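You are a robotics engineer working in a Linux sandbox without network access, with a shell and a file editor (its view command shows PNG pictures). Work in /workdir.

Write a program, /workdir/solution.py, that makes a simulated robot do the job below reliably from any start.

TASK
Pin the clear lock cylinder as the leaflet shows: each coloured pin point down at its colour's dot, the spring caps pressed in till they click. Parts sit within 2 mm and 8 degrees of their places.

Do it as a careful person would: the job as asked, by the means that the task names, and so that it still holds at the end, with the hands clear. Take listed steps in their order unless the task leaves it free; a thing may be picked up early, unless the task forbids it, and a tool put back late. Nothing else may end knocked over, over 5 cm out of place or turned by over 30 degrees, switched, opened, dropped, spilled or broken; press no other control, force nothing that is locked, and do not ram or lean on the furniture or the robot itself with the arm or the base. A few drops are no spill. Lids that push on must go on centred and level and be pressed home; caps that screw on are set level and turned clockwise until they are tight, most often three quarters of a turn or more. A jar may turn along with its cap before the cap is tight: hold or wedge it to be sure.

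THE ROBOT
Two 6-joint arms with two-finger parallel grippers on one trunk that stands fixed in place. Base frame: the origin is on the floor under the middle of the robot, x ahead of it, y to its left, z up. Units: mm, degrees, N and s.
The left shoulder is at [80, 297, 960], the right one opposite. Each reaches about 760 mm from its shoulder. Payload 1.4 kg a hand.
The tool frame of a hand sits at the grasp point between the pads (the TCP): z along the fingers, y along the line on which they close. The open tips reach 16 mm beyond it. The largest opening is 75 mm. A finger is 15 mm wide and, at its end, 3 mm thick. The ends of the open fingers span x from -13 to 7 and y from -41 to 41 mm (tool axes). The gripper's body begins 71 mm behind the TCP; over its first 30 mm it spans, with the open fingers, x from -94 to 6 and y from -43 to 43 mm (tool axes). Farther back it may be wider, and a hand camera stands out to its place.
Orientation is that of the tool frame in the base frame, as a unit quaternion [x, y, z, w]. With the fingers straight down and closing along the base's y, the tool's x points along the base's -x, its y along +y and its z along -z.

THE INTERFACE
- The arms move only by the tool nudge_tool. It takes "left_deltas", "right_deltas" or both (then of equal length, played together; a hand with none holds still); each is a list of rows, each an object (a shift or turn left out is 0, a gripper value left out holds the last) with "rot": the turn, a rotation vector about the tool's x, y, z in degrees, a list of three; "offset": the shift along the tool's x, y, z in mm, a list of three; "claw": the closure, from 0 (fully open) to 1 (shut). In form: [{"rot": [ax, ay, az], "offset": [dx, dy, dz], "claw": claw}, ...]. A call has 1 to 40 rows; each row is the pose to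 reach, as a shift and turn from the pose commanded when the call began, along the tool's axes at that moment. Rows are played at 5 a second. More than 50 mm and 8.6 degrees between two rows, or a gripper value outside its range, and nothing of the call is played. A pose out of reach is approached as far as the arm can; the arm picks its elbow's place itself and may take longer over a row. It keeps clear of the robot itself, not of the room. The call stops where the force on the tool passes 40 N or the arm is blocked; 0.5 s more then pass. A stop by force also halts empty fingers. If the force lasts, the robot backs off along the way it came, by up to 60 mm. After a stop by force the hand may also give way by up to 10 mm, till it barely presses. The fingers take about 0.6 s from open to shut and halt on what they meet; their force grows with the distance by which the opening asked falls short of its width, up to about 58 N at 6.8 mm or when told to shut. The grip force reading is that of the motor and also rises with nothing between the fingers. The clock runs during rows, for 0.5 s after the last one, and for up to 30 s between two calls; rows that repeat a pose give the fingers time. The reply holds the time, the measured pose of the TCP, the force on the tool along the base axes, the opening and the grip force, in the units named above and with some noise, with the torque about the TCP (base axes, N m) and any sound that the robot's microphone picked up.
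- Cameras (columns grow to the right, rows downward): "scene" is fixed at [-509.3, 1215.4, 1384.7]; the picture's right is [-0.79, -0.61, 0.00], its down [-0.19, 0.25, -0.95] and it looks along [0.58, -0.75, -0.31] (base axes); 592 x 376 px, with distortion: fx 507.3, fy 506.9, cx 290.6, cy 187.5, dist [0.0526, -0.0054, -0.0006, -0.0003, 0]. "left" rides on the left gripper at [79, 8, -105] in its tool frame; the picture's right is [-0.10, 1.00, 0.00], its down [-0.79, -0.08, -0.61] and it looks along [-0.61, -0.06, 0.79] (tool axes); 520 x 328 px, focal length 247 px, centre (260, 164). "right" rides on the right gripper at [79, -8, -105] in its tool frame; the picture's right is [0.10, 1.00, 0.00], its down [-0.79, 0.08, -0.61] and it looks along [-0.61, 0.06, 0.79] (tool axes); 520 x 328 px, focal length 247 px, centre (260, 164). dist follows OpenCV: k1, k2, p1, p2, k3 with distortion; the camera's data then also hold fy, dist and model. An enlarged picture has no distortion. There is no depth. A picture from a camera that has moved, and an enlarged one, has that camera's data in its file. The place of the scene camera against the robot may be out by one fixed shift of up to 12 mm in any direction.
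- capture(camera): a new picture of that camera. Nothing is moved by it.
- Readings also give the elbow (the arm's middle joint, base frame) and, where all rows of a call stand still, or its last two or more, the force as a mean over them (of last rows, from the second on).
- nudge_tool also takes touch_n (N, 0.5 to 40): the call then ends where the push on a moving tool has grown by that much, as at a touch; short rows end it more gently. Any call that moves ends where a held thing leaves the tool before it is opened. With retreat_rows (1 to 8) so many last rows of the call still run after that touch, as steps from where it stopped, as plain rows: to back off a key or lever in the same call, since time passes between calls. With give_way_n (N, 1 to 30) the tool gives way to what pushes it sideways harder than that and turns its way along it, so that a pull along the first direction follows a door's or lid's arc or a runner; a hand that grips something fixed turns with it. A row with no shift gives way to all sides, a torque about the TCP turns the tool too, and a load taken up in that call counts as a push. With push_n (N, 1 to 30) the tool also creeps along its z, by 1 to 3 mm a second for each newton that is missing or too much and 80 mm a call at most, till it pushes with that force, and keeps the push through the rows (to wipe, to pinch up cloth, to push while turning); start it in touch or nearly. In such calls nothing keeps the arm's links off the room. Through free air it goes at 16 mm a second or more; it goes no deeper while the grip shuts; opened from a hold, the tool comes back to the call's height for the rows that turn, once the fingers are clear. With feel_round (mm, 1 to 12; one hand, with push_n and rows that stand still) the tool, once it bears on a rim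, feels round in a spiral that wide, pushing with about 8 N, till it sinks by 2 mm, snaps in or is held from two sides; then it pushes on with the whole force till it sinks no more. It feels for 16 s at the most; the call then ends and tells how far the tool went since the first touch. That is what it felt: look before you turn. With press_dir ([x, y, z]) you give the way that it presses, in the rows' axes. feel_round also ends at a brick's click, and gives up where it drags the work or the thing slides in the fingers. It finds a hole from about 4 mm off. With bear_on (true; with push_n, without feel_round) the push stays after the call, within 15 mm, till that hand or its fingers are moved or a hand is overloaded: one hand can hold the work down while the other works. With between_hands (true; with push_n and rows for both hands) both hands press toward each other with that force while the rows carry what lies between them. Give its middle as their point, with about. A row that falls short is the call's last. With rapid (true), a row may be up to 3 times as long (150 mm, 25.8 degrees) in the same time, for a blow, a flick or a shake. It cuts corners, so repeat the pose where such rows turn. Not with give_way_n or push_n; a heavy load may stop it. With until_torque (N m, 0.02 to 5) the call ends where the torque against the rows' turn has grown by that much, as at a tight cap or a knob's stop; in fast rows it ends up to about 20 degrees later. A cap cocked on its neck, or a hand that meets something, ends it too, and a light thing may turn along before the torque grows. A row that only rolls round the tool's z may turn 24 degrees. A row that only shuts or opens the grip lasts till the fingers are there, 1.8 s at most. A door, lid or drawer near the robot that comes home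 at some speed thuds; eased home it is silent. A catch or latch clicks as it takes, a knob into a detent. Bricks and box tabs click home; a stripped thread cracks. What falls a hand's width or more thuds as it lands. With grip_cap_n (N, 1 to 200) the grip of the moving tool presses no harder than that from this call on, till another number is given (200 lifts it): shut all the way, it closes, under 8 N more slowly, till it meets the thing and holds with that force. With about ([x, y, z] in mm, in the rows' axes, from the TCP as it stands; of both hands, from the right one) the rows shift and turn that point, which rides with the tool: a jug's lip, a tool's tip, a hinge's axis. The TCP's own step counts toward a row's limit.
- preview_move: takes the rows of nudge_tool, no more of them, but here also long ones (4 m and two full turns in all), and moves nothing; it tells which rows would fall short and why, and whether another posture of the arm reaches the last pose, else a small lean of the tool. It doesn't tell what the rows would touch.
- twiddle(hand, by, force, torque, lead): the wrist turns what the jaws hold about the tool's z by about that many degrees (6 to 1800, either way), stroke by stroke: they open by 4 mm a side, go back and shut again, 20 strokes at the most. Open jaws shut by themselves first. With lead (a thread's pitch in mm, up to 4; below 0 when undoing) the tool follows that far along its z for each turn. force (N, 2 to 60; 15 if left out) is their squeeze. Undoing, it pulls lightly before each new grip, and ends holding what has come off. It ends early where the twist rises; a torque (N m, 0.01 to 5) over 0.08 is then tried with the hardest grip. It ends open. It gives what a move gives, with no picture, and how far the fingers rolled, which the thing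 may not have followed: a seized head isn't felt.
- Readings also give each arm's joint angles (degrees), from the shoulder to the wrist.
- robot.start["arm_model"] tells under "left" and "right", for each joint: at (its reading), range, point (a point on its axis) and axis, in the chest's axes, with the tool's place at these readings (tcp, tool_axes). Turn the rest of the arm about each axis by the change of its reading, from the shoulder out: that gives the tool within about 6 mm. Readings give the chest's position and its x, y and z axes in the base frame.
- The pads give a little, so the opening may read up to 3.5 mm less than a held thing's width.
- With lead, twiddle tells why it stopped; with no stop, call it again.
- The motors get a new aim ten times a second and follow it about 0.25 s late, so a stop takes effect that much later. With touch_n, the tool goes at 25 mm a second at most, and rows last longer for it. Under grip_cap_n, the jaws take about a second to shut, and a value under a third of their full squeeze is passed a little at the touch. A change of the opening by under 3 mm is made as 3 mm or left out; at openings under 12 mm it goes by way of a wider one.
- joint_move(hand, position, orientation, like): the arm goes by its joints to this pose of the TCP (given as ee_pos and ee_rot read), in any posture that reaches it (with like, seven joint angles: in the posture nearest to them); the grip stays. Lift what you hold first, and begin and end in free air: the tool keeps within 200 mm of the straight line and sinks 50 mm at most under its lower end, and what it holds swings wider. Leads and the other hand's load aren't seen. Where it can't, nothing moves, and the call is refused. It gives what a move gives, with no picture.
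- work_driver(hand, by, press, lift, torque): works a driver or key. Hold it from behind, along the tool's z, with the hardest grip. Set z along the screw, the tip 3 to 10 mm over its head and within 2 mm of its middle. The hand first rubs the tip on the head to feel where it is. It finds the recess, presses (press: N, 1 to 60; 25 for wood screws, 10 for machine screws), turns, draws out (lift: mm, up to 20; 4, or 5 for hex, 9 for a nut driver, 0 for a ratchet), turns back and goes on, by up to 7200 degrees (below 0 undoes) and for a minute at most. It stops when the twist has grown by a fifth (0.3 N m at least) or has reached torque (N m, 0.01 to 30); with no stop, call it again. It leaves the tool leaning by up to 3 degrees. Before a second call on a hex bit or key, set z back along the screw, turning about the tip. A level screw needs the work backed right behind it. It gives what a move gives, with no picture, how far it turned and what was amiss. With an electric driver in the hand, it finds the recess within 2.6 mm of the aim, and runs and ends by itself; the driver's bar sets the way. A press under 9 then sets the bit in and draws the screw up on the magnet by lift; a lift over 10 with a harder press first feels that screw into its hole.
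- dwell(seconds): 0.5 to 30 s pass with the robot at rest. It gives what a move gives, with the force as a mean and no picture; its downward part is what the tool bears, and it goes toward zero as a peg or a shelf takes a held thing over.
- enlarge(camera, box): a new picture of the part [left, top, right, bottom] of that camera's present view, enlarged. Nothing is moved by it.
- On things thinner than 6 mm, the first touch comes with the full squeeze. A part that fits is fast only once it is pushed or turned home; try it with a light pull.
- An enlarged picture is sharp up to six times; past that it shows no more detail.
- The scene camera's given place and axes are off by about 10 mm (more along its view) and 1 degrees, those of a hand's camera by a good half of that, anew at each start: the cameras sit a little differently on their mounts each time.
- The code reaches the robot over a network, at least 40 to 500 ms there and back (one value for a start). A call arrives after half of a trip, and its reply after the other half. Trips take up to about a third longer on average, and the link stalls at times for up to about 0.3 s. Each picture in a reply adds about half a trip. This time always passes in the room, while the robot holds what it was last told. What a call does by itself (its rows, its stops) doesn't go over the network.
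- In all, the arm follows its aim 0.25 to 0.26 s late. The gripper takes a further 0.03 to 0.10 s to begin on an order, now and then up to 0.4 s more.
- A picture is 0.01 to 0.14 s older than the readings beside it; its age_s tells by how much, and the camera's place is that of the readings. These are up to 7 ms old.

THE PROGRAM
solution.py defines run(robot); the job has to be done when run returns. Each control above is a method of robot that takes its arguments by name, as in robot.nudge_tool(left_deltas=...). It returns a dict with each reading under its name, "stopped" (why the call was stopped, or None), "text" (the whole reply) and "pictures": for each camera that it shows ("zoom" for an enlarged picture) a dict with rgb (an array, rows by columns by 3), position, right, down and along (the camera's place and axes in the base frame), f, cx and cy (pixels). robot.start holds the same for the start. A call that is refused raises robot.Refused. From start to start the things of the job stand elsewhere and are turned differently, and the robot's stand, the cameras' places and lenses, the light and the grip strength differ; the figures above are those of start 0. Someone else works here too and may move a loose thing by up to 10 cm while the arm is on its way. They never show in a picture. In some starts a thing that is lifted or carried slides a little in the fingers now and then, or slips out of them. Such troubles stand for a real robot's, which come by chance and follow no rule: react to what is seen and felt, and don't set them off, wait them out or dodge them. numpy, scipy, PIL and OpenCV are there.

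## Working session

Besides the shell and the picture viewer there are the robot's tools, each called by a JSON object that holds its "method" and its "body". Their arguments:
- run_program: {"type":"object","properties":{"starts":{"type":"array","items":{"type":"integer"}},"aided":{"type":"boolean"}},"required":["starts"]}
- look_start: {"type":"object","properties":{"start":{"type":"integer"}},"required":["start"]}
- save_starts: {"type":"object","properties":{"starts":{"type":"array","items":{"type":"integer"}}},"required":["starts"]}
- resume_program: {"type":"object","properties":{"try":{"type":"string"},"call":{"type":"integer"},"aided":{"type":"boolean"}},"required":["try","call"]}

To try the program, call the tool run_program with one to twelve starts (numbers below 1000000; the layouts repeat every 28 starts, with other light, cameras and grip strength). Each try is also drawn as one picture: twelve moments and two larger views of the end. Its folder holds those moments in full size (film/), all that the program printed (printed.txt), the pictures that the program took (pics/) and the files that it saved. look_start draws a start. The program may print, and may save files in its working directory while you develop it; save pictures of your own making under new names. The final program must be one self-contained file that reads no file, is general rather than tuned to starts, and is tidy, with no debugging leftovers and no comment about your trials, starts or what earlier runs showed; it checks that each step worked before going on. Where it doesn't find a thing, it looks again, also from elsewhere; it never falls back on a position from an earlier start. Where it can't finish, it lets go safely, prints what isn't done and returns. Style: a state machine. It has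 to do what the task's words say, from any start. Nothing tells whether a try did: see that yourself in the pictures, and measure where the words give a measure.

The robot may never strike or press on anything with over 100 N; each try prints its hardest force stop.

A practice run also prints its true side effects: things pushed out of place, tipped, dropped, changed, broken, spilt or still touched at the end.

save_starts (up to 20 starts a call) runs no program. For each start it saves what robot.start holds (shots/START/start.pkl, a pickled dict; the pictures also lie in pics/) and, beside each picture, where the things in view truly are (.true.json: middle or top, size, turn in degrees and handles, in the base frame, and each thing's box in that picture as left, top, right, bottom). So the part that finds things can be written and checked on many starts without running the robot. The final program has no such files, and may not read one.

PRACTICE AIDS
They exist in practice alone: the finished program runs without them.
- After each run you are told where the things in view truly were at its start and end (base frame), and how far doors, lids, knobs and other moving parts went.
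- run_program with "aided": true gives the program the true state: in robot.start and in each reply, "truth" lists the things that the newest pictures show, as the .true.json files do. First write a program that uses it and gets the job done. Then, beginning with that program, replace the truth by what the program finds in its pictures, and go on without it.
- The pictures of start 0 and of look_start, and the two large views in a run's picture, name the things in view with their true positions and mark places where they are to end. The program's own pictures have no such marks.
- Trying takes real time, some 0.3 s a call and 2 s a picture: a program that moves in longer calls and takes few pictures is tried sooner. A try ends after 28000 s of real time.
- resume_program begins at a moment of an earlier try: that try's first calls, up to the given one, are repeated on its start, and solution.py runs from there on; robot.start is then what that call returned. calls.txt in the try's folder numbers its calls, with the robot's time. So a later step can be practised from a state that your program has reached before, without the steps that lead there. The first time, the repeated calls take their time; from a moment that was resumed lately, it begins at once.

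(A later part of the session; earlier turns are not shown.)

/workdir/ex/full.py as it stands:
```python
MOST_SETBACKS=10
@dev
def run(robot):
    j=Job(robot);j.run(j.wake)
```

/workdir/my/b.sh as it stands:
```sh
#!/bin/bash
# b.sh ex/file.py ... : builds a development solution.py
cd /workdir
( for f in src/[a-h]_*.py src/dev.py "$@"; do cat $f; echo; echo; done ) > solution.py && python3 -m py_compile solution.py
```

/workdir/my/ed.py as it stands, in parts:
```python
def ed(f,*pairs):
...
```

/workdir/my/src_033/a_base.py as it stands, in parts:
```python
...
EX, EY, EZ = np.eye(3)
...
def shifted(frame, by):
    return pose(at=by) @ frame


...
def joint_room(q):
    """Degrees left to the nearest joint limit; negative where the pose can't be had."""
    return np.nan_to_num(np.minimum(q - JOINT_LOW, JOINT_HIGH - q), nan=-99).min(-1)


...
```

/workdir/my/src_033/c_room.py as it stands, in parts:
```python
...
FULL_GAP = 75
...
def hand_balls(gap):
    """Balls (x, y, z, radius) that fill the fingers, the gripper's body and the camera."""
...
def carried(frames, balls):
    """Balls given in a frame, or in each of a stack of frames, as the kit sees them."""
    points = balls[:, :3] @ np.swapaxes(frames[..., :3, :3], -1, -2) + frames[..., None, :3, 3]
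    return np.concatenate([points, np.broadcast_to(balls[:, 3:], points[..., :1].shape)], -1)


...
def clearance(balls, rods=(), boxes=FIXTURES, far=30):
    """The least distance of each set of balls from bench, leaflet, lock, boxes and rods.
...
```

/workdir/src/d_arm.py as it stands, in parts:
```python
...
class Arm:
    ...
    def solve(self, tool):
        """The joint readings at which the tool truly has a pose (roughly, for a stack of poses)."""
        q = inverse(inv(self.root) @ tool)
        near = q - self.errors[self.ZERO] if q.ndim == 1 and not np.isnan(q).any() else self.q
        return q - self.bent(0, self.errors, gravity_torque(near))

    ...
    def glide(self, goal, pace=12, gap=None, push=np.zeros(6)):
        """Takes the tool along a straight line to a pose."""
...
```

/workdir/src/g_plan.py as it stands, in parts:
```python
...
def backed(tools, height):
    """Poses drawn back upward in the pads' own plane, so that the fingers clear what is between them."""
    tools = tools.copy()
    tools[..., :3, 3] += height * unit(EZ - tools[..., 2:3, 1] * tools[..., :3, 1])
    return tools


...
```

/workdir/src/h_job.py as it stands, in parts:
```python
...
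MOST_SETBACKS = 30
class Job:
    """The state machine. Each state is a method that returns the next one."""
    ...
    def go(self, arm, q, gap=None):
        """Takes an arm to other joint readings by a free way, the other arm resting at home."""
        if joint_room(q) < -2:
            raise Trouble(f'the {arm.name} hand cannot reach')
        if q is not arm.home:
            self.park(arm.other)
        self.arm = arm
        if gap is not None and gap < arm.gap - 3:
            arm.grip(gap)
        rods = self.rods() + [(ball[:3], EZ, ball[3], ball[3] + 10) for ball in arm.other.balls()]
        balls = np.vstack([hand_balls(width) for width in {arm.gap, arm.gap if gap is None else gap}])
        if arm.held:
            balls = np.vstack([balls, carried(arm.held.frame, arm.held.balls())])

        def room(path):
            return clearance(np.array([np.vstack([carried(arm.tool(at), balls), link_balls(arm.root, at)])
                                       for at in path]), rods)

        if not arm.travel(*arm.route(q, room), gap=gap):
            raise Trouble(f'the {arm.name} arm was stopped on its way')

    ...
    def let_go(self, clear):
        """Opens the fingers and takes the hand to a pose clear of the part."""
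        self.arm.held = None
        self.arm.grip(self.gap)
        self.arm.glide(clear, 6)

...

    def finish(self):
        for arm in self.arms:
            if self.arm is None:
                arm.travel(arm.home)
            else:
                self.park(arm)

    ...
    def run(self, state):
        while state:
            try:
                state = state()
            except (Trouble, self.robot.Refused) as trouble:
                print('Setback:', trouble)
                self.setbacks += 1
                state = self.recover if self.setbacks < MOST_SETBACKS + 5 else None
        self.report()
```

```bash
cd /workdir; cat src/c_room.py src/e_parts.py; cat my/ed.py
```

```text
# ---------------------------------------------------------------- the hand and the room round it

FULL_GAP = 75
FINGER_FACE = 6.3
FINGER_Z = np.array([-60, -50, -40, -13.7, 15.5])
FINGER_THICK = np.array([25, 23, 18.95, 8, 2.55])
FINGER_BACK = np.array([-94, -70, -52, -26, -3.])
FINGER_TIP = FINGER_Z[-1]


def hand_hulls(gap, margin):
    """Convex pieces of the hand, in tool axes."""
    hulls = [np.array(list(itertools.product((-94, 10), (-50, 50), (-58, -100))), float)]
    for side in (-1, 1):
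        slices = [[(x, side * y, z + margin * (z == FINGER_TIP))
                   for x in (back - margin, FINGER_FACE + margin)
                   for y in (gap / 2 - margin, gap / 2 + thick + margin)]
                  for z, thick, back in zip(FINGER_Z, FINGER_THICK, FINGER_BACK)]
        hulls += [np.array(a + b) for a, b in zip(slices, slices[1:])]
    return hulls


def finger_edges(gap):
    """The fingers' outline as their own camera sees it."""
    edges = Edges()
    for side in (-1, 1):
        def at(z, share=1.):
            return FINGER_FACE, side * (gap / 2 + share * np.interp(z, FINGER_Z, FINGER_THICK)), z
        edges.line(at(-40), at(-16), 14, [EX])
        edges.line(at(-12), at(13), 20, [EX])
        edges.line(at(14.5, .2), at(14.5, .7), 6, [EX])
    return edges.rows[:, :3]


@functools.cache
def hand_balls(gap):
    """Balls (x, y, z, radius) that fill the fingers, the gripper's body and the camera."""
    balls = []
    for z in (14.5, 11, 7, 2, -4, -11, -18, -26, -36, -48):
        radius = max(1.5, np.interp(z, FINGER_Z, FINGER_THICK) / 2)
        front, back = FINGER_FACE - radius, np.interp(z, FINGER_Z, FINGER_BACK) + radius
        for x in np.linspace(front, back, 2 + int((front - back) / (3 + radius))):
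            balls += [(x, side * (gap / 2 + radius), z, radius) for side in (-1, 1)]
    balls += [(x, y, -70, 14) for x in (-2, -29, -56, -83) for y in (-44, -15, 15, 44)]
    balls += [(-44, 0, z, 42) for z in (-105, -140, -175)]
    balls += [(x, 0, -118, 14) for x in (10, 35, 60)] + [(87, y, -115, 20) for y in (-6, 6)]
    return np.array(balls)


def link_balls(root, q):
    """Balls that fill an arm's links, from the elbow to the wrist."""
    elbow, fore, _, wrist = (root @ link_frames(q))[2:, :3, 3]
    points = np.vstack([np.linspace(elbow, fore, 6), (fore + wrist) / 2])
    return np.c_[points, np.full(len(points), 48)]


def body_rods(left, right):
    """The robot's beam and the arms' pedestals on it, given the shoulders' places."""
    across = unit(left - right)
    front = (left + right) / 2 + 55 * np.cross(across, EZ)
    return ([(front - down * EZ, across, 455, 35) for down in (125, 160)]
            + [(shoulder - 60 * EZ, EZ, 100, 58) for shoulder in (left, right)])


def carried(frames, balls):
    """Balls given in a frame, or in each of a stack of frames, as the kit sees them."""
    points = balls[:, :3] @ np.swapaxes(frames[..., :3, :3], -1, -2) + frames[..., None, :3, 3]
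    return np.concatenate([points, np.broadcast_to(balls[:, 3:], points[..., :1].shape)], -1)


FIXTURES = [*HOLDER_BLOCKS, RACK_BLOCK, *POSTS, *[block(CRADLE_X, y, 30, 5, 17) for y in (-242, -145)],
            (BOARD[0], BOARD[2], 0, BOARD[1], BOARD[3], MAT_Z)]
HOUSING = [PLINTH, TOWER, block(LOCK_X, 40, 34, 64, 74), block(LOCK_X, 40, 26, 64, 86)]
LEAFLET_FOOT, LEAFLET_FACE = np.array([152, 0, 0]), unit([-.9, 0, .43])


def clearance(balls, rods=(), boxes=FIXTURES, far=30):
    """The least distance of each set of balls from bench, leaflet, lock, boxes and rods.

    A rod is (middle, axis, half length, radius). Distances beyond far are not told apart.
    """
    def around(local, bounds):
        """For each of the bounds that some balls come near: its index, theirs, and their middles."""
        local = np.ascontiguousarray(local.T)
        low, high = (local - radii).min(1) - far, (local + radii).max(1) + far
        for k in np.nonzero(((bounds[:, 0] < high) & (bounds[:, 1] > low)).all(1))[0]:
            near = np.nonzero(local[2] - radii - far < bounds[k, 1, 2])[0]
            yield k, near, local.take(near, 1)

    points, radii = balls[..., :3].reshape(-1, 3), balls[..., 3].ravel()
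    room = np.minimum(points[:, 2], (points - LEAFLET_FOOT) @ LEAFLET_FACE)
    for local, group in ((Lock.from_kit(points), HOUSING), (points, boxes)):
        corners = np.reshape(group, (-1, 2, 3))
        for k, near, some in around(local, corners):
            beyond = some - np.clip(some, *corners[k, :, :, None])
            room[near] = np.minimum(room[near], np.sqrt((beyond**2).sum(0)))
    if len(rods):
        middles, axes, halves, widths = map(np.array, zip(*rods))
        extents = halves[:, None] * np.abs(axes) + widths[:, None]
        for k, near, some in around(points, np.stack([middles - extents, middles + extents], 1)):
            way = some - middles[k, :, None]
            along = np.abs(axes[k] @ way)
            across = np.sqrt(np.maximum((way**2).sum(0) - along**2, 0))
            beyond = np.maximum(along - halves[k], 0)**2 + np.maximum(across - widths[k], 0)**2
            room[near] = np.minimum(room[near], np.sqrt(beyond))
    return np.minimum((room - radii).reshape(balls.shape[:-1]).min(-1), far)
# ---------------------------------------------------------------- the loose parts
# A part's frame lies at the end that goes in first; z runs to its other end. For core and key,
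# y is the side that must be up.

PROFILES = {colour: [(0, 2.5), (4, 6), (length - .8, 6), (length, 5.2)]
            for colour, length in PIN_LENGTH.items()}
PROFILES.update(driver=[(0, 4.5), (1.5, 6), (18.5, 6), (20, 4.5)],
                cap=[(0, 5.1), (20, 5.1), (20.9, 6), (26, 6), (26, 8), (36, 8), (37, 7)],
                core=[(0, 22), (2.5, 24.7), (128, 24.7), (128, 28), (146, 28)])
CAP_SHANK = 26
COIL_R, COIL_PITCH, COILS, WIRE_R = 4.7, 3.23, 6, .55
STOWED = dict(key=(KEY_X, -82, 44.8), core=(CRADLE_X, -131, 40.2))
SEATED = dict(key=(LOCK_X, 98.4, 58.8), core=(LOCK_X, 104.2, 58.8))
TRAVEL = dict(core=128, key=140)            # from the first touch to the seat
NOSE = dict(core=(0, 0, 0), key=(0, -10, 0))
BUTT = dict(core=(0, 17, 146), key=(0, -4.7, 199.5))
SHEAR_Z, CAP_HOME_Z = 83, 104.1
KEYWAY = (3.6, -18.3, 8.3)                  # half width, floor and roof
KEY_HALF, KEY_SHOULDER, KEY_LENGTH = 3, 140, 199.5
BOW, BOW_R = np.array([0, -4.7, 172.5]), 27
KEY_LINES = [((-17.4, 6), (-17.4, 140)), ((6.8, 122), (6.8, 140)), ((12.3, 140), (12.3, 151)),
             ((-21.7, 140), (12.3, 140)), ((-17.4, 6), (-13, 0)), ((-13, 0), (-7.4, 0)),
             ((-7.4, 0), (-1.4, 6))]
ALONG_BORE = turn([90, 0, 0])


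def round_edges(profile, eye):
    """The rims and flanks of a turned part that an eye sees."""
    edges = Edges()
    corners = np.array([(profile[0][0], 0), *profile, (profile[-1][0], 0)], float)
    normals = unit(np.diff(corners, axis=0))[:, ::-1] * (-1, 1)
    facing = np.arctan2(eye[1], eye[0])

    def outward(a):
        return np.stack([np.cos(facing + a), np.sin(facing + a), 0 * a], -1)

    for k, (z, radius) in enumerate(corners[1:-1]):
        out = outward(np.linspace(0, 2 * np.pi, int(14 + 1.5 * radius), endpoint=False))
        edges.add(z * EZ + radius * out, np.cross(EZ, out),
                  [up * EZ + side * out for up, side in normals[k:k + 2]])
    for (z, radius), (end, next_radius) in zip(profile, profile[1:]):
        if radius == next_radius and norm(eye[:2]) > radius:
            for out in outward(np.arccos(radius / norm(eye[:2])) * np.array([-1, 1])):
                edges.line(z * EZ + radius * out, end * EZ + radius * out,
                           int(min(end - z, 20 + (end - z) / 2) / 1.5), [eye])
    return unhidden(edges.facing(eye), profile, eye)


def unhidden(rows, profile, eye):
    """Those edges that a turned body doesn't hide from the eye."""
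    heights, radii = np.transpose(profile)
    ahead = rows[:, :1] + unit(eye - rows[:, :1]) * radii.max() * np.linspace(.1, 5, 30)[:, None]
    return rows[~(norm(ahead[..., :2]) < np.interp(ahead[..., 2], heights, radii, 0, 0) - .15).any(1)]


def cap_edges(eye):
    """The brass plug, and the near side of its spring, which is wound left-handed."""
    edges, plug = Edges(), PROFILES['cap'][1:]
    turns = np.linspace(0, COILS, 14 * COILS)[:, None]
    out = np.cos(2 * np.pi * turns) * EX - np.sin(2 * np.pi * turns) * EY
    wire = COIL_R * out + (WIRE_R + COIL_PITCH * turns) * EZ
    along = COIL_PITCH * EZ - 2 * np.pi * COIL_R * np.cross(EZ, out)
    near = out @ unit(eye * (1, 1, 0)) > -.3
    for side in (-WIRE_R, WIRE_R):
        edges.add((wire + side * unit(np.cross(along, eye - wire)))[near], along[near], [eye])
    return np.vstack([round_edges(plug, eye), unhidden(edges.facing(eye), plug, eye)])


def core_edges(eye):
    edges, (half, floor, roof) = Edges(), KEYWAY
    slot = [(-half, floor, 146), (half, floor, 146), (half, roof, 146), (-half, roof, 146)]
    for a, b, count in zip(slot, slot[1:] + slot, (5, 20, 5, 20)):
        edges.line(a, b, count, [EZ])
    for side in (-1, 1):
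        edges.line((1.5 * side, 28, 132), (1.5 * side, 28, 144), 12, [EY])
    return np.vstack([round_edges(PROFILES['core'], eye), edges.facing(eye)])


def key_edges(eye):
    """The key's outline, but for its cuts, which differ from lock to lock."""
    edges, side = Edges(), np.sign(eye[0]) * EX
    for a, b in KEY_LINES:
        count = 4 + int(norm(np.subtract(a, b)) / 4)
        edges.line(KEY_HALF * side + (0, *a), KEY_HALF * side + (0, *b), count, [side])
    edges.circle(KEY_HALF * side + BOW + 13 * EZ, 7, side, 20)
    a = np.radians(np.arange(-135, 136, 6))[:, None]
    out = np.cos(a) * EZ + np.sin(a) * EY
    for face in (side, -side):
        edges.add(KEY_HALF * face + BOW + BOW_R * out, np.cross(EX, out), [face, out])
    for (a, b), out in zip(KEY_LINES[1:3] + KEY_LINES[5:], (EY, EY, -EZ, EY - EZ)):
        edges.line((0, *a) - KEY_HALF * side, (0, *b) - KEY_HALF * side, 6, [out])
    return edges.facing(eye)


class Part:
    """A part and its pose: in the kit's frame while loose, the tool's while held, then the lock's."""

    def __init__(self, kind, frame):
        self.kind, self.frame = kind, frame
        self.small = kind not in ('core', 'key')
        self.length = KEY_LENGTH if kind == 'key' else PROFILES[kind][-1][0]

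    @classmethod
    def at(cls, kind, middle, axis):
        part = cls(kind, pose(turn([0, 0, heading(axis) + 90]) @ turn([angle(axis, EZ), 0, 0]), middle))
        part.frame = shifted(part.frame, -part.length / 2 * part.axis)
        return part

    @property
    def axis(self):
        return self.frame[:3, 2]

    @property
    def tip(self):
        return self.frame[:3, 3]

    @property
    def middle(self):
        return self.tip + self.length / 2 * self.axis

    def moved(self, frame):
        return Part(self.kind, frame @ self.frame)

    def reversed(self):
        return Part.at(self.kind, self.middle, -self.axis)

    def edges(self, eye):
        special = dict(core=core_edges, key=key_edges, cap=cap_edges).get(self.kind)
        return special(eye) if special else round_edges(PROFILES[self.kind], eye)

    def rods(self):
        if self.kind == 'key':
            return ([(apply(self.frame, BOW), self.frame[:3, 0], KEY_HALF, BOW_R)]
                    + [(apply(self.frame, (0, y, 75)), self.axis, 75, 4) for y in (-13, -5, 3)])
        profile = PROFILES[self.kind]
        return [(self.tip + (z + end) / 2 * self.axis, self.axis, (end - z) / 2, max(radius, other))
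                for (z, radius), (end, other) in zip(profile, profile[1:]) if end > z]

    def balls(self):
        """Balls that roughly fill the part, in its own frame."""
        if self.kind == 'key':
            return np.array([(0, y, z, 4) for y in (-13, 3) for z in range(4, 200, 12)]
                            + [(0, -28, BOW[2], 4)])
        profile = np.array(PROFILES[self.kind])
        return np.array([(0, 0, z, np.interp(z, *profile.T))
                         for z in np.linspace(profile[1, 1], self.length - profile[-2, 1], 5)])

    def fit(self, views, spread, about=None, hidden=screened):
        """The part moved to match the views, and the share of its edges that were found.

        spread is the covariance of its shift and turn in its own axes, about a point of it.
        """
        pivot = pose(at=self.length / 2 * EZ if about is None else about)
        if self.small:
            spread = block_diag(spread[:5, :5], 25**2)

        def stepped(x):
            return self.frame @ pivot @ twist([*x[:5], 0] if self.small else x) @ inv(pivot)

        def spun(spin):
            def tried(x):
                return stepped(x) @ pose(turn(self.small * (spin + x[5]) * EZ))

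            def outline(eye, x, view):
                rows = self.edges(eye)
                return rows[~hidden(apply(tried(x), rows[:, 0]), view.eye)]

            x, _, share = fit_edges(views, outline, lambda x, view: inv(view.camera) @ tried(x), spread, slack=.9)
            return Part(self.kind, stepped(x)), share

        return max(map(spun, range(0, 360, 72 if self.kind == 'cap' else 360)), key=lambda fit: fit[1])


def rods_of(parts):
    return [rod for part in parts for rod in part.rods()]


def in_chamber(kind, k):
    """A pin or cap as it sits in a chamber once the key is in."""
    z = SHEAR_Z - PIN_LENGTH.get(kind, 0) if kind != 'cap' else CAP_HOME_Z
    return Part(kind, pose(at=(LOCK_X, CHAMBERS[k], z)))


def squared(held):
    """A part, given in the tool's frame, as the shutting pads centre it and turn it square."""
    if not held.small:
        return held
    along = np.clip((9 * EZ - held.tip) @ held.axis, 0, held.length)
    pinched = held.tip + along * held.axis
    axis = unit(held.axis * ((0, 1, 0) if abs(held.axis[1]) > .9 else (1, 0, 1)))
    return Part(held.kind, pose(swing(held.axis, axis), pinched * (1, 0, 1)) @ shifted(held.frame, -pinched))
def ed(f,*pairs):
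    f='/workdir/src/'+f if '/' not in f else f
    s=open(f).read()
    for a,b in zip(pairs[::2],pairs[1::2]):
        if isinstance(a,tuple):
            i=s.index(a[0]);j=len(s) if a[1] is None else s.index(a[1],i);s=s[:i]+b+s[j:]
        else:
            assert s.count(a)==1,(f,s.count(a),a)
            s=s.replace(a,b)
    open(f,'w').write(s)
```

```bash
cd /workdir; cat src/f_find.py
```

```text
# ---------------------------------------------------------------- finding the parts

TINTS = dict(red=(1, .38, .35), yellow=(1, .87, .3), green=(.48, 1, .57), orange=(1, .63, .33),
             blue=(.35, .54, 1), purple=(.79, .48, 1), driver=(1, .93, .86), cap=(1, .78, .35))
CRISP = 10000
SIGHTS = dict(core=((120, 100), (10, 80)), key=((170, 90), (40, 90)))     # close-ups: where, how wide


def complex_of(pixels):
    return np.ascontiguousarray(pixels, np.float32).view(np.complex64)[..., 0]


def pixels_of(numbers):
    return np.ascontiguousarray(numbers, np.complex64)[..., None].view(np.float32)


def grain(view):
    """How the edges run in a picture, as doubled angles; near CRISP in size where one stands out."""
    image = np.sqrt(view.smooth())
    field = ((cv2.Sobel(image, -1, 1, 0) + 1j * cv2.Sobel(image, -1, 0, 1))**2).sum(2)
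    field = pixels_of(field / (np.abs(field) + 4 + .2 * cv2.blur(np.abs(field), (9, 9))))
    return (CRISP * (cv2.blur(field, (45, 45)) - cv2.GaussianBlur(field, (0, 0), .8))).astype(np.int16)


@functools.cache
def stencil(kind):
    """A turned part's outline: points and steps (along it, to its side, toward the eye), and
    for each the end that must face the eye for it to show."""
    profile, rows = PROFILES[kind], []
    if kind == 'cap':
        rows += [(z, side, 2, 0, 2, 0, 0) for z in range(1, 20, 2) for side in (-3, 0, 3)]
        rows += [(31.5, side, 7, 5, 0, 0, 0) for side in (-3.5, 0, 3.5)]
        profile = profile[2:]
    for (z, radius), (end, other) in zip(profile, profile[1:]):
        count = min(int((end - z) / 3), 12)
        rows += [(z + s * (end - z), side * (radius + s * (other - radius)), 0,
                  (end - z) / count, side * (other - radius) / count, 0, 0)
                 for s in (np.arange(count) + .5) / max(count, 1) for side in (-1, 1)]
    rims = dict(driver=[(.8, 5.5, -1), (19.2, 5.5, 1)], cap=[(20, 5.5, -9), (36.2, 7.8, 1)],
                core=[(1, 24, -1), (128, 28, 0), (146, 28, 1)])
    for z, radius, end in rims.get(kind, [(1.5, 4, -1), (profile[-1][0] - .4, 5.8, 1)]):
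        count = 12 if radius < 10 else 24
        for a in (np.arange(count) + .5) * 2 * np.pi / count:
            out = radius * np.array([np.cos(a), np.sin(a)])
            rows.append((z, *out, 0, *(out[::-1] * (-1, 1) * 2 * np.pi / count), end * (a > np.pi)))
    rows = np.array(rows, np.float32)
    rows[:, 0] -= profile[-1][0] / 2
    return rows[:, :3].T, rows[:, 3:6].T, rows[:, 6]


def out_of_sight(points, eye):
    return screened(points, eye, [RACK_BLOCK])


def in_sight(view, points, margin=8, hidden=out_of_sight):
    seen = view.shows(view.project(points), margin)
    seen[seen] = ~hidden(points[seen], view.eye)
    return seen


def likeness(views, grains, kind, middles, axes):
    """For each pose of a part, how well its outline matches the views that show it (about 0 to 1)."""
    if len(middles) > 2000:
        return np.concatenate([likeness(views, grains, kind, middles[k:k + 2000], axes[k:k + 2000])
                               for k in range(0, len(middles), 2000)])
    points, steps, ends = stencil(kind)
    total, count = np.zeros(len(middles)), np.full(len(middles), .7)
    for view, field in zip(views, grains):
        seen = in_sight(view, middles)
        middle, axis = middles[seen], axes[seen]
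        side = unit(np.cross(axis, view.eye - middle))
        centre = complex_of(view.project(middle))[:, None]
        spans = np.stack([axis, side, np.cross(side, axis)], 1)
        depths = ((spans @ view.camera[:3, 2]) * view.scale(middle)[:, None] / view.f).astype(np.float32)
        spans = (complex_of(view.project(middle[:, None] + spans)) - centre) * (1 + depths)
        at = spans @ points / (1 + depths @ points)
        along = spans @ steps - at * (depths @ steps)
        facing = np.sign(((view.eye - middle) * axis).sum(1))[:, None]
        along *= (ends == 0) | (ends == facing)
        length = np.abs(along) + 1e-6
        found = complex_of(sample(field, pixels_of(centre + at))) / CRISP
        total[seen] += ((found * along.conj()**2).real / length).sum(1) / length.sum(1)
        count[seen] += 1
    return total / count * (1.2 if kind == 'cap' else 1)


def terrain(points):
    """The height of what a small part would rest on under each point."""
    height = ground(points).astype(float)
    for local, boxes in ((points, [*HOLDER_BLOCKS, RACK_BLOCK]), (Lock.from_kit(points), [PLINTH])):
        for box in boxes:
            height[((local[..., :2] > box[:2]) & (local[..., :2] < box[3:5])).all(-1)] = box[5]
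    return height


def resting(kind, spots, yaws, slopes):
    """Middles and axes of a part that lies at the spots, sloping more or less over any step."""
    part = Part(kind, pose())
    along, radii = part.balls()[:, 2] - part.length / 2, part.balls()[:, 3]
    flat = np.stack([np.cos(yaws), np.sin(yaws), 0 * yaws], -1)
    under = terrain(spots[:, None] + 1.2 * along[:, None] * flat[:, None])
    rise = (under[:, -1] - under[:, 0]) * slopes + radii[-1] - radii[0]
    axes = unit(flat + rise[:, None] / (along[-1] - along[0] + 5) * EZ)
    return np.c_[spots[:, :2], (under + radii - along * axes[:, 2:]).max(1)], axes


def sunk(kind, middles, axes):
    """How far each pose would have the part stuck in the bench or a fixture, or an end afloat."""
    part, upright = Part(kind, pose()), np.abs(axes[:, 2]) > .98
    balls = np.tile(part.balls()[[[0, 1], [3, 4]]], (len(middles), 1, 1, 1))
    balls[..., :3] = middles[:, None, None] + (balls[..., 2:3] - part.length / 2) * axes[:, None, None]
    room = np.sort(clearance(balls, far=8))
    afloat = np.where(upright, room[:, 0], room[:, 1] - 6 * np.abs(axes[:, 2]))
    in_holder = upright & (norm(middles[:, None, :2] - HOLDERS).min(1) < 2)
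    return (np.maximum(-room[:, 0] - 1.2, 0) + np.maximum(afloat - 1.5, 0) / 2) * ~in_holder


def peaks(points, scores, apart, count):
    """Indices of the best points that keep a distance from each other."""
    order, found = np.argsort(-scores)[:20000], []
    while len(order) and len(found) < count:
        found.append(order[0])
        order = order[norm(points[order] - points[order[0]]) > apart]
    return np.array(found, int)


def climb(score, middles, axes, shift, tilt, rng, draws):
    """Improves each pose by ever finer random steps; returns the poses and their scores."""
    rows = np.arange(len(middles))
    for width in .65**np.arange(6):
        steps = width * rng.normal(size=(2, len(rows), draws, 3))
        steps[:, :, 0] = 0
        moved, tilted = middles[:, None] + shift * steps[0], unit(axes[:, None] + tilt * steps[1])
        scores = score(moved.reshape(-1, 3), tilted.reshape(-1, 3)).reshape(-1, draws)
        best = scores.argmax(1)
        middles, axes = moved[rows, best], tilted[rows, best]
    return middles, axes, scores.max(1)


def busy_spots(views, grains, spots):
    """Those of the spots round which the views show edges that run in several directions."""
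    total, count = np.zeros(len(spots)), np.full(len(spots), .3)
    for view, field in zip(views, grains):
        field = field / np.float32(CRISP)
        mixed = cv2.blur(norm(field), (35, 35)) - norm(cv2.blur(field, (35, 35)))
        seen = in_sight(view, spots)
        total[seen] += sample(mixed, view.project(spots[seen]))
        count[seen] += 1
    return spots[total / count > .045]


def white_of(view):
    """The colour that the grey mat has in a view."""
    pixels = view.project(np.mgrid[-150:130:12, -290:330:12, MAT_Z:MAT_Z + 1].reshape(3, -1).T)
    mat = sample(view.rgb, pixels)[view.shows(pixels)] + 1.
    mat = mat / mat.max(1, keepdims=True)
    mat = mat[mat.min(1) > .75]
    return np.median(mat, 0) if len(mat) > 5 else np.ones(3)


def tints(views, clouds, hidden=out_of_sight):
    """The colour of each cloud of points, brightness aside; glare counts for little."""
    total = np.full((len(clouds), 3), 1e-6)
    for view in views:
        rgb = sample(view.rgb, view.project(clouds)) + 1.
        weight = np.interp(rgb.max(2), (15, 60, 240, 254), (.03, 1, 1, .03))
        weight *= in_sight(view, clouds.reshape(-1, 3), 2, hidden).reshape(weight.shape)
        rgb /= white_of(view)
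        total += (rgb * (weight / rgb.max(2))[..., None]).sum(1)
    return total / total.max(1, keepdims=True)


def discord(views, kind, middles, axes, hidden=out_of_sight):
    """How far the colour that the views show at each pose is from the kind's own."""
    cloud = np.random.default_rng(0).uniform(-2.5, 2.5, (20, 3))
    below_top = np.linspace(6, 13 if kind in PIN_LENGTH else 7, len(cloud))[:, None]
    seen = 1 - tints(views, middles[:, None] + (PROFILES[kind][-1][0] / 2 - below_top) * axes.reshape(-1, 1, 3)
                     + cloud, hidden)
    wanted = 1 - np.array(TINTS[kind])
    depth = np.clip(seen @ wanted / (wanted @ wanted), *((0, 2.5) if kind == 'driver' else (.5, 1.4)))
    return norm(seen - depth[:, None] * wanted)


class Search:
    """Looks for loose parts in a set of views."""

    def __init__(self, views):
        self.views, self.rng = views, np.random.default_rng(0)
        self.fine = [grain(view) for view in views]
        self.coarse = [cv2.GaussianBlur(field, (0, 0), 1.8) for field in self.fine]

    def score(self, kind, middles, axes):
        unlikely = 0
        if kind != 'core':
            perched = (terrain(middles) > MAT_Z) & (axes[:, 2] < .98)
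            unlikely = .05 * sunk(kind, middles, axes) + .07 * perched
        return likeness(self.views, self.fine, kind, middles, axes) - unlikely

    def lying(self, kind, spots, turns, count):
        """The most promising ways for a part to lie at the spots."""
        grains = [cv2.GaussianBlur(field, (0, 0), 5) for field in self.fine] if kind == 'core' else self.coarse
        tried = []
        for some in np.array_split(spots, 1 + len(spots) * turns // 20000):
            yaws = (np.arange(turns) + self.rng.random((len(some), 1))) * 2 * np.pi / turns
            poses = resting(kind, np.repeat(some, turns, 0), yaws.ravel(), self.rng.uniform(.3, 1.6, yaws.size))
            scores = likeness(self.views, grains, kind, *poses)
            tried.append([values[np.argsort(-scores)[:4000]] for values in (*poses, scores)])
        middles, axes, scores = map(np.concatenate, zip(*tried))
        best = peaks(middles + 6 * axes, scores, 6, count)
        return middles[best], axes[best]

    def refine(self, kind, middles, axes, shift, tilt):
        """The best few of many rough poses, made exact, as (score, part)."""
        score = functools.partial(self.score, kind)
        for draws, kept in ((30, 20), (150, 12)):
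            middles, axes, scores = climb(score, middles, axes, shift, tilt, self.rng, draws)
            if kind != 'core':
                scores -= 1.2 * np.maximum(discord(self.views, kind, middles, axes) - .06, 0)
            best = peaks(middles + 6 * axes, scores, 4, kept)
            middles, axes, scores = middles[best], axes[best], scores[best]
        return [(value, Part.at(kind, middle, axis)) for value, middle, axis in zip(scores, middles, axes)]

    def small(self, kinds, spots):
        """Candidates for pins and caps at the spots, as (score, part)."""
        spots, found, lying = busy_spots(self.views, self.fine, spots), [], {}
        for kind in kinds if len(spots) else []:
            length = PROFILES[kind][-1][0]
            shape = kind if kind == 'cap' else 'driver' if length < 24 else 'orange'
            if shape not in lying:
                lying[shape] = self.lying(shape, spots, *((18, 250) if kind == 'cap' else (9, 60)))
            middles, axes = lying[shape]
            if kind in PIN_LENGTH:
                middles, axes = np.tile(middles, (2, 1)), np.vstack([axes, -axes])
            found += self.refine(kind, middles, axes, 2, np.array([.15, .15, .25]))
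            middles = np.c_[spots[:, :2], ground(spots) + length / 2]
            axes = np.tile(-EZ if kind == 'cap' else EZ, (len(spots), 1))
            best = peaks(middles, likeness(self.views, self.coarse, kind, middles, axes), 8, 30)
            found += self.refine(kind, middles[best], axes[best], np.array([1, 1, 0]), 0)
            middles = np.array([(x, y, MAT_Z + length / 2) for x, y in HOLDERS])
            found += self.refine(kind, middles, np.tile(EZ, (len(middles), 1)), 0, 0)
        return [self.vetted(score, part) for score, part in found if score > .19]

    def vetted(self, score, part):
        """A candidate fitted edge by edge; the share of its edges that are found counts toward its score."""
        views = [view for view in self.views if in_sight(view, part.middle[None])[0]]
        part, share = refit(part, views, 1)
        return score / 2 + .3 * share * len(views) / (len(views) + .4) + .03 * (part.axis[2] > .98), part

    def stowed(self):
        """Candidates for the key in its stand, the core in its cradle and caps in their rack."""
        parts = [Part(kind, pose(ALONG_BORE, at)) for kind, at in STOWED.items()]
        parts += [Part('cap', pose(at=(x, y, RACK_Z - CAP_SHANK))) for x, y in RACK]
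        fits = [part.fit(self.views, np.diag([.5, .5, .5, 1, 1, 1])**2) for part in parts]
        return [(share - .25, part) for part, share in fits]

    def core(self, spots):
        """Candidates for the core, each rolled so that its mark lies where the views show red."""
        middles, axes = self.lying('core', spots, 48, 100)
        middles, axes = np.vstack([middles, middles - 18 * axes]), np.tile(axes, (2, 1))
        rolls = np.array([pose(turn(roll * EZ)) for roll in range(-100, 101, 2)])
        stripe, found = np.array([(0, 28, z, 0) for z in range(133, 144)], float), []
        for score, core in self.refine('core', middles, axes, 3, .07)[:4]:
            for _ in range(2):
                seen = tints(self.views, carried(core.frame @ rolls, stripe)[..., :3])
                redness = seen[:, 0] - seen[:, 1] + .5 * seen[:, 2]
                redness -= cv2.blur(redness, (1, 15)).ravel()
                core = Part('core', core.frame @ rolls[redness.argmax()])
                core, share = core.fit(self.views, np.diag([1.5, 1.5, 1.5, 2, 2, 4])**2)
            found.append(((score + share + redness.max()) / 3.2, core))
        return found

    def candidates(self, kinds, middle, reach):
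        """Candidates for parts of these kinds within reach of a place."""
        fine, coarse = (spots[norm((spots - middle)[:, :2]) < reach] for spots in map(bench_spots, (3, 6)))
        found = self.stowed() + self.small([kind for kind in kinds if kind in TINTS], fine)
        return found + self.core(coarse[coarse[:, 1] < -40]) if 'core' in kinds else found


def bench_spots(step):
    return np.mgrid[BENCH_FRONT - 30:150:step, -520:470:step, 18:19].reshape(3, -1).T.astype(float)


def sights_of(part):
    """The close-ups that a part is measured in, as (point, span)."""
    return [(part.tip + z * part.axis, span)
            for z, span in SIGHTS.get(part.kind, [(part.length / 2, part.length + 20)])]


def refit(part, views, shift, hidden=screened):
    """Fits a part that may be off by shift mm, keeping it on what it stands or lies on."""
    def fit(guess, *doubt):
        return guess.fit(views, np.diag(doubt)**2, hidden=hidden)

    if not part.small:
        return fit(part, shift, shift / 2, shift, .5, 1, 2)
    if abs(part.axis[2]) > .98:
        return fit(part, shift, shift, .2, .3, .3, .1)
    leaning = fit(part, shift, .7, shift, 3, 3 * shift, .1)
    if abs(part.axis[2]) > .45 or np.ptp(terrain(apply(part.frame, part.balls()[:, :3]))):
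        return leaning
    middles, axes = resting(part.kind, part.middle[None], np.radians([heading(part.axis)]), 1)
    flat = fit(Part.at(part.kind, middles[0], axes[0]), shift, .2, shift, .7, 3 * shift, .1)
    return flat if flat[1] > leaning[1] - .08 else leaning


def best_fit(part, fit, guesses, good):
    """What fit(guess, shift) makes of a part's pose or, where that is clearly better, of other guesses."""
    def merit(result):
        found, share = result
        return share - min(.002 * (angle(found.axis, part.axis) + norm(found.middle - part.middle)), .05)

    usual = fit(part, 1.5)
    if usual[1] > good:
        return usual
    results = [fit(guess, 2.5) for guess in guesses]
    for kept in (5, 3, 2):
        results += [fit(found, 1.5) for found, _ in sorted(results, key=merit)[-kept:]]
    best = max(results, key=merit)
    return best if merit(best) > merit(usual) + .04 else usual


def confirm(part, views, rods):
    """The part as close-ups show it near the place where it is thought to be, or None."""
    def hidden(points, eye):
        return screened(points, eye) | behind_rods(points, eye, rods)

    def fit(guess, shift):
        ways = [guess] + [guess.reversed()] * (part.kind in PIN_LENGTH)
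        return max((refit(way, views, shift, hidden) for way in ways), key=lambda result: result[1])

    middle, yaws = pose(at=part.middle), (-12, 12) if part.small and abs(part.axis[2]) < .98 else ()
    steps = [(*turn(a * EZ) @ (far, 0, 0), 0, 0, yaw)
             for far, yaw in [(4, 0), (8, 0), *[(4, yaw) for yaw in yaws]] for a in range(0, 360, 60)]
    found, share = best_fit(part, fit, [part.moved(middle @ twist(step) @ inv(middle)) for step in steps], .72)
    off_colour = part.kind in PIN_LENGTH and discord(views, part.kind, found.middle[None], found.axis) > .25
    return found if share > .5 and not off_colour else None


def fit_in_hand(held, tool, views):
    """A held part's pose in the tool's frame, or None; it may have slid and turned between the pads."""
    def fit(guess, shift):
        rock = shift if held.kind == 'key' else 1
        axes, doubt = np.kron(np.eye(2), guess.frame[:3, :3]), np.diag([shift, .6, shift, rock, 4, rock])
        found, share = guess.moved(tool).fit(views, axes.T @ doubt**2 @ axes, apply(inv(guess.frame), 9 * EZ))
        return found.moved(inv(tool)), share

    pads = pose(at=9 * EZ)
    slips = [(x, 0, z, 0, tilt, 0) for tilt in (0, -6, 6, -12, 12, -20, 20, -30, 30, -42, 42)
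             for x, z in ((-2, -1.5), (2, 1.5))] + [(x, 0, .7 * x, 0, 0, 0) for x in (-10, -6, 6, 10)]
    guesses = [held.moved(pads @ twist(slip) @ inv(pads)) for slip in slips]
    if held.kind == 'key':
        # Once off its shoulder, the key is pinched across its round bow.
        bow = pose(at=-apply(held.frame, BOW))
        guesses += [held.moved(twist(slip) @ bow)
                    for slip in np.random.default_rng(0).normal((4, 0, 17, 0, 0, 0), (3, 0, 4, 3, 5, 3), (40, 6))]
    found, share = best_fit(held, fit, guesses, .78 if held.small else .62)
    # One picture tells little of a small part's distance from the camera.
    sight = unit(9 * EZ - apply(inv(tool), views[0].eye))
    farther = (apply(found.frame @ inv(held.frame), 9 * EZ) - 9 * EZ) @ sight
    return found.moved(pose(at=-.7 * held.small * farther * sight)) if share > .4 else None


def seen_in_lock(part, views):
    """Whether the views show a pin or cap in its place, through the clear housing."""
    def plated(points, eye):
        x0, y0, _, x1, y1, top = TOWER
        plates = (x0, y0, top - 2, x1, y1, top), (x0, y0, 0, x1, y0 + 2, top), (x0, y1 - 2, 0, x1, y1, top)
        return behind(Lock.from_kit(points), Lock.from_kit(eye), plates)

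    def but_top(points, eye):
        return plated(points, eye) | (points[:, 2] < points[:, 2].max() - 2.5)

    found, share = part.moved(Lock.frame).fit(views, np.diag([.3, .3, .8, .3, .3, 1])**2, hidden=but_top)
    if part.kind not in PIN_LENGTH:
        return share > .55 and discord(views, part.kind, found.middle[None], found.axis, plated)[0] < .22
    patch = found.tip + found.length * EZ + np.random.default_rng(0).uniform(-1, 1, (30, 3)) * (3, 1, 0)
    on, beside = (np.log(tints(views, np.array([patch - far * EY, patch + far * EY]), plated)) for far in (2, 9))
    hue = np.log(TINTS[part.kind]) - np.log(TINTS[part.kind]).mean()
    return share > .3 and (on - beside).mean(0) @ hue > .25 * hue @ hue


def dot_colours(views):
    """The colours of the dots in the chambers' order, and by how much that beats the next best."""
    disc = np.random.default_rng(0).uniform(-2.3, 2.3, (20, 3)) * (1, 1, 0)
    seen = unit(1 - tints(views, Lock.to_kit([(DOT_X, y, DOT_Z) for y in CHAMBERS])[:, None] + disc))
    ranked = sorted((sum(norm(dot - unit(1 - np.array(TINTS[colour]))) for dot, colour in zip(seen, order)),
                     order) for order in itertools.permutations(PIN_LENGTH))
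    return ranked[0][1], ranked[1][0] - ranked[0][0]


def overlap(a, b):
    ours, theirs = (carried(part.frame, part.balls()) for part in (a, b))
    return (norm(ours[:, None, :3] - theirs[:, :3]) < .65 * (ours[:, 3:] + theirs[:, 3])).any()


def select(candidates, wanted, known, least):
    """The best candidates that fill the wanted numbers of each kind without overlapping."""
    wanted, chosen = collections.Counter(wanted), []
    for score, part in sorted(candidates, key=lambda entry: -entry[0] - .06 * (entry[1].kind == 'cap')):
        if score > least and wanted[part.kind] and not any(overlap(part, other) for other in known + chosen):
            wanted[part.kind] -= 1
            chosen.append(part)
    return chosen
```

```bash
cd /workdir; cp -r src my/src_036b; python3 - <<'E'
exec(open('my/ed.py').read())
ed('h_job.py',
'''        if arm.held:
            if arm.held.kind != 'key' or tired:
''','''        if arm.held:
            if self.setbacks > MOST_SETBACKS + 3:
                return self.abandon
            if arm.held.kind != 'key' or tired:
''',
'''    def finish(self):
''','''    def abandon(self):
        """Lowers a part that cannot be carried on till it meets something, and leaves it there."""
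        arm, tool, rods = self.arm, self.arm.tool(), self.rods()
        self.gap = min(arm.gap + 10, FULL_GAP)
        balls = np.vstack([hand_balls(self.gap), carried(arm.held.frame, arm.held.balls())])
        while clearance(carried(tool, balls), rods) > 1 and joint_room(arm.solve(shifted(tool, -EZ))) > 0:
            tool = shifted(tool, -EZ)
        arm.glide(tool, 4)
        self.let_go(backed(tool, 30))
        return self.finish

    def finish(self):
''',
'MOST_SETBACKS + 5 else None','MOST_SETBACKS + 8 else None')
E
cat > src/z_run.py <<'E'
def run(robot):
    job = Job(robot)
    job.run(job.wake)
E
cat my/mock.py; cat src/b_edges.py | sed -n 1,140p
```

```text
# dry run of the state machine with perfect moves and stubbed vision
exec(open('/workdir/my/lib.py').read())
cv2.setNumThreads(1)
import traceback
def play(self,aims,gap=None,**o):
    N[0]+=1;self.aim=aims[-1];self.q=np.array(aims[-1]);self.lag=np.zeros(6);self.friction=np.full(6,.01)
    assert np.isfinite(aims).all()
    self.sounds="snap"
    if gap is not None: self.gap=max(gap,J.plan.grip.width-1.5) if ST[0]=='grasp' else gap
    return True
Arm.play=play;Arm.anchor=lambda s:None;Arm.locate=lambda *a,**k:True
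Arm.snap=Arm.panorama=lambda s:V[0];Arm.close_up=lambda s,*a:V[0]
Arm.lean=lambda s,r,p,f:s.glide(shifted(s.tool(),3*unit(f[-1])));Arm.give=lambda s,*a:np.zeros(6)
Part.fit=lambda s,*a,**k:(Part(s.kind,s.frame),.9)
def discord(*a): return np.zeros(1)
def dot_colours(v): return tuple('green purple orange red yellow blue'.split()),1
def seen_in_lock(part,views): return True
for k in map(int,sys.argv[1:]):
    arms,P=world(k);V,_=survey(k);t0=time.time();N=[0];ST=[''];out=[]
    J=Job(arms[0].robot);J.arms=arms;J.loose=P;J.arm=arms[1]
    for a in arms: a.lost=None;a.shunned=[];a.sounds=""
    s=J.read_dots
    while s:
        ST[0]=s.__name__
        try:
            s=s()
            if s==J.approach and (J.plan.cost>20 or J.plan.site.name=='mat' or ST[0]=='rescue' or J.part.kind=='core'): p=J.part;out.append('%s(%d,%d h%d t%d):%s%.0fw%d%s'%(p.kind,*p.middle[:2],heading(p.axis),angle(p.axis,EZ),J.plan.arm.name[0],J.plan.cost,J.plan.grip.width,'>' if J.plan.site.name=='mat' else ''))
        except Trouble as t:
            out.append('[%s: %s]'%(ST[0],t));J.setbacks+=1;s=J.recover if J.setbacks<3 else None
        if len(out)>15: break
    print(k,'%.0fs'%(time.time()-t0),N,len(J.clicked),' | '.join(out),flush=True)
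# ---------------------------------------------------------------- pictures and edge fitting


class View:
    """One picture, with the camera's pose and the pixels that the hand hides."""

    def __init__(self, picture, camera=None, hidden=()):
        self.rgb = picture['rgb']
        self.f = picture['f']
        self.centre = np.array([picture['cx'], picture['cy']]) - .5
        self.size = np.array(self.rgb.shape[1::-1])
        self.camera = camera
        self.free = np.ones(self.rgb.shape[:2], np.uint8)
        self.hide(hidden)

    def hide(self, bodies):
        for body in bodies:
            hull = cv2.convexHull(np.clip(self.pixels(body), -2e4, 2e4).astype(np.int32))
            cv2.fillConvexPoly(self.free, hull, 0)

    @property
    def eye(self):
        return self.camera[:3, 3]

    def smooth(self):
        return cv2.GaussianBlur(self.rgb.astype(np.float32), (0, 0), .8)

    def pixels(self, local):
        return local[..., :2] / np.maximum(local[..., 2:], 1) * self.f + self.centre

    def project(self, points):
        return self.pixels((np.asarray(points) - self.eye) @ self.camera[:3, :3])

    def ray(self, pixel):
        flat = (np.asarray(pixel, float) - self.centre) / self.f
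        return unit(np.concatenate([flat, np.ones_like(flat[..., :1])], -1) @ self.camera[:3, :3].T)

    def at_height(self, pixel, z):
        ray = self.ray(pixel)
        return self.eye + ray * ((z - self.eye[2]) / np.minimum(ray[..., 2], -1e-3))[..., None]

    def scale(self, point):
        """Pixels to the millimetre at a point."""
        return self.f / np.maximum((np.asarray(point) - self.eye) @ self.camera[:3, 2], 1)

    def shows(self, pixel, margin=3):
        inside = ((pixel > margin) & (pixel < self.size - 1 - margin)).all(-1)
        index = np.clip(pixel, 0, self.size - 1).astype(int)
        return inside & (self.free[index[..., 1], index[..., 0]] > 0)


def joined(upper, lower):
    """Two pictures put together with their exposures matched, rows and columns swapped."""
    gain = np.sqrt(np.median((upper[-2:] + 1.) / (lower[:2] + 1.)))
    whole = np.clip(np.vstack([upper / gain, lower * gain]), 0, 255).astype(np.uint8)
    return np.ascontiguousarray(whole.swapaxes(0, 1))


def sample(image, pixels):
    pixels = np.asarray(pixels, np.float32)
    flat = pixels.reshape(-1, 2)
    padded = np.resize(flat, (len(flat) // 512 + 1, 512, 2))
    values = cv2.remap(image, padded, None, cv2.INTER_LINEAR, borderMode=cv2.BORDER_REPLICATE)
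    values = values.reshape(-1, *image.shape[2:])[:len(flat)]
    return values.reshape(*pixels.shape[:-1], *image.shape[2:])


def behind(points, eye, boxes):
    """Which points a box (low corner, high corner) hides from the eye."""
    boxes = np.asarray(boxes, float)
    way = (eye - points)[:, None] + 1e-9
    a = (boxes[:, :3] + .3 - points[:, None]) / way
    b = (boxes[:, 3:] - .3 - points[:, None]) / way
    near, far = np.minimum(a, b).max(2), np.maximum(a, b).min(2)
    return ((near < far) & (far > 0) & (near < 1)).any(1)


def behind_rods(points, eye, rods):
    """Which points a rod (middle, axis, half length, radius) hides from the eye."""
    if not len(rods):
        return np.zeros(len(points), bool)
    middle, axis, half, radius = map(np.array, zip(*rods))
    start, way = eye - middle, points - eye
    level, climb = (start * axis).sum(1), way @ axis.T + 1e-9
    a = (way**2).sum(1)[:, None] - climb**2
    b = way @ start.T - climb * level
    root = np.sqrt(np.maximum(b**2 - a * ((start**2).sum(1) - level**2 - radius**2), 0))
    ends = (-half - level) / climb, (half - level) / climb
    near = np.maximum((-b - root) / a, np.minimum(*ends))
    far = np.minimum((root - b) / a, np.maximum(*ends))
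    return ((near < far) & (far > 0) & (near < 1)).any(1)


class Edges:
    """Points on a model's edges: place, tangent, brighter side and the two faces' normals."""

    def __init__(self):
        self.rows = np.zeros((0, 5, 3))

    def add(self, points, tangents, faces, bright=(0, 0, 0)):
        new = np.stack(np.broadcast_arrays(points, unit(tangents), bright, faces[0], faces[-1]), 1)
        self.rows = np.concatenate([self.rows, new])

    def line(self, a, b, count, faces, bright=(0, 0, 0)):
        points = np.linspace(a, b, count + 2)[1:-1]
        self.add(points, np.subtract(b, a), faces, bright)

    def circle(self, middle, radius, normal, count, outside=0):
        a = np.arange(count)[:, None] * 2 * np.pi / count
        u = unit(np.cross(normal, (.3, .5, .8)))
        out = np.cos(a) * u + np.sin(a) * np.cross(normal, u)
        self.add(middle + radius * out, np.cross(normal, out), [normal], outside * out)

    def box(self, box, spacing, outside=0, uprights=0):
        x0, y0, _, x1, y1, z = box
        corners, sides = [(x0, y0), (x1, y0), (x1, y1), (x0, y1)], [-EY, EX, EY, -EX]
        for i in range(4):
            a, b = np.array([*corners[i], z]), np.array([*corners[i - 3], z])
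            self.line(a, b, max(1, int(norm(a - b) / spacing)), [EZ, sides[i]], outside * sides[i])
            if uprights:
                self.line([*corners[i], MAT_Z + 5], a, uprights, [sides[i - 1], sides[i]])

    def facing(self, eye):
        toward = eye - self.rows[:, :1]
        return self.rows[((toward * self.rows[:, 3:]).sum(2) > 0).any(1), :3]


def screened(points, eye, boxes=(*HOLDER_BLOCKS, RACK_BLOCK, *POSTS)):
    """Which points the lock or the board's fixtures hide from the eye."""
    housing = PLINTH, TOWER, block(LOCK_X, 40, 28, 63, 76)
    return behind(points, eye, boxes) | behind(Lock.from_kit(points), Lock.from_kit(eye), housing)


def board_edges():
    edges = Edges()
    edges.box((BOARD[0] + 2, BOARD[2] + 2, 0, BOARD[1] - 2, BOARD[3] - 2, MAT_Z), 12, 1)
    for box in HOLDER_BLOCKS:
        edges.box(box, 8, -1)
    for box in [RACK_BLOCK, *POSTS]:
        edges.box(box, 8, -1, 3)
```

```bash
cd /workdir; export OMP_NUM_THREADS=1 OPENBLAS_NUM_THREADS=1; (timeout 500 python3 my/mock.py 0 23 > /tmp/m1 2>&1 &  timeout 500 python3 my/mock.py 25 26 > /tmp/m2 2>&1; wait); cat /tmp/m1 /tmp/m2; my/b.sh ex/full.py; df -h /workdir | tail -1; du -sh runs
```

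```text
0 34s [298] 6 core(-81,-458 h165 t88):r3w49
23 21s [308] 6 cap(-163,16 h-167 t113):r18w16 | core(-104,-204 h-89 t90):r10w49 | cap(-144,-93 h-86 t84):r21w16
25 16s [298] 6 core(-124,-285 h149 t90):r9w56
26 39s [304] 6 core(17,-234 h-96 t88):r8w49 | cap(-89,-125 h-173 t84):r23w16
/dev/vda        252G   17G   65G  21% /
14G	runs
```

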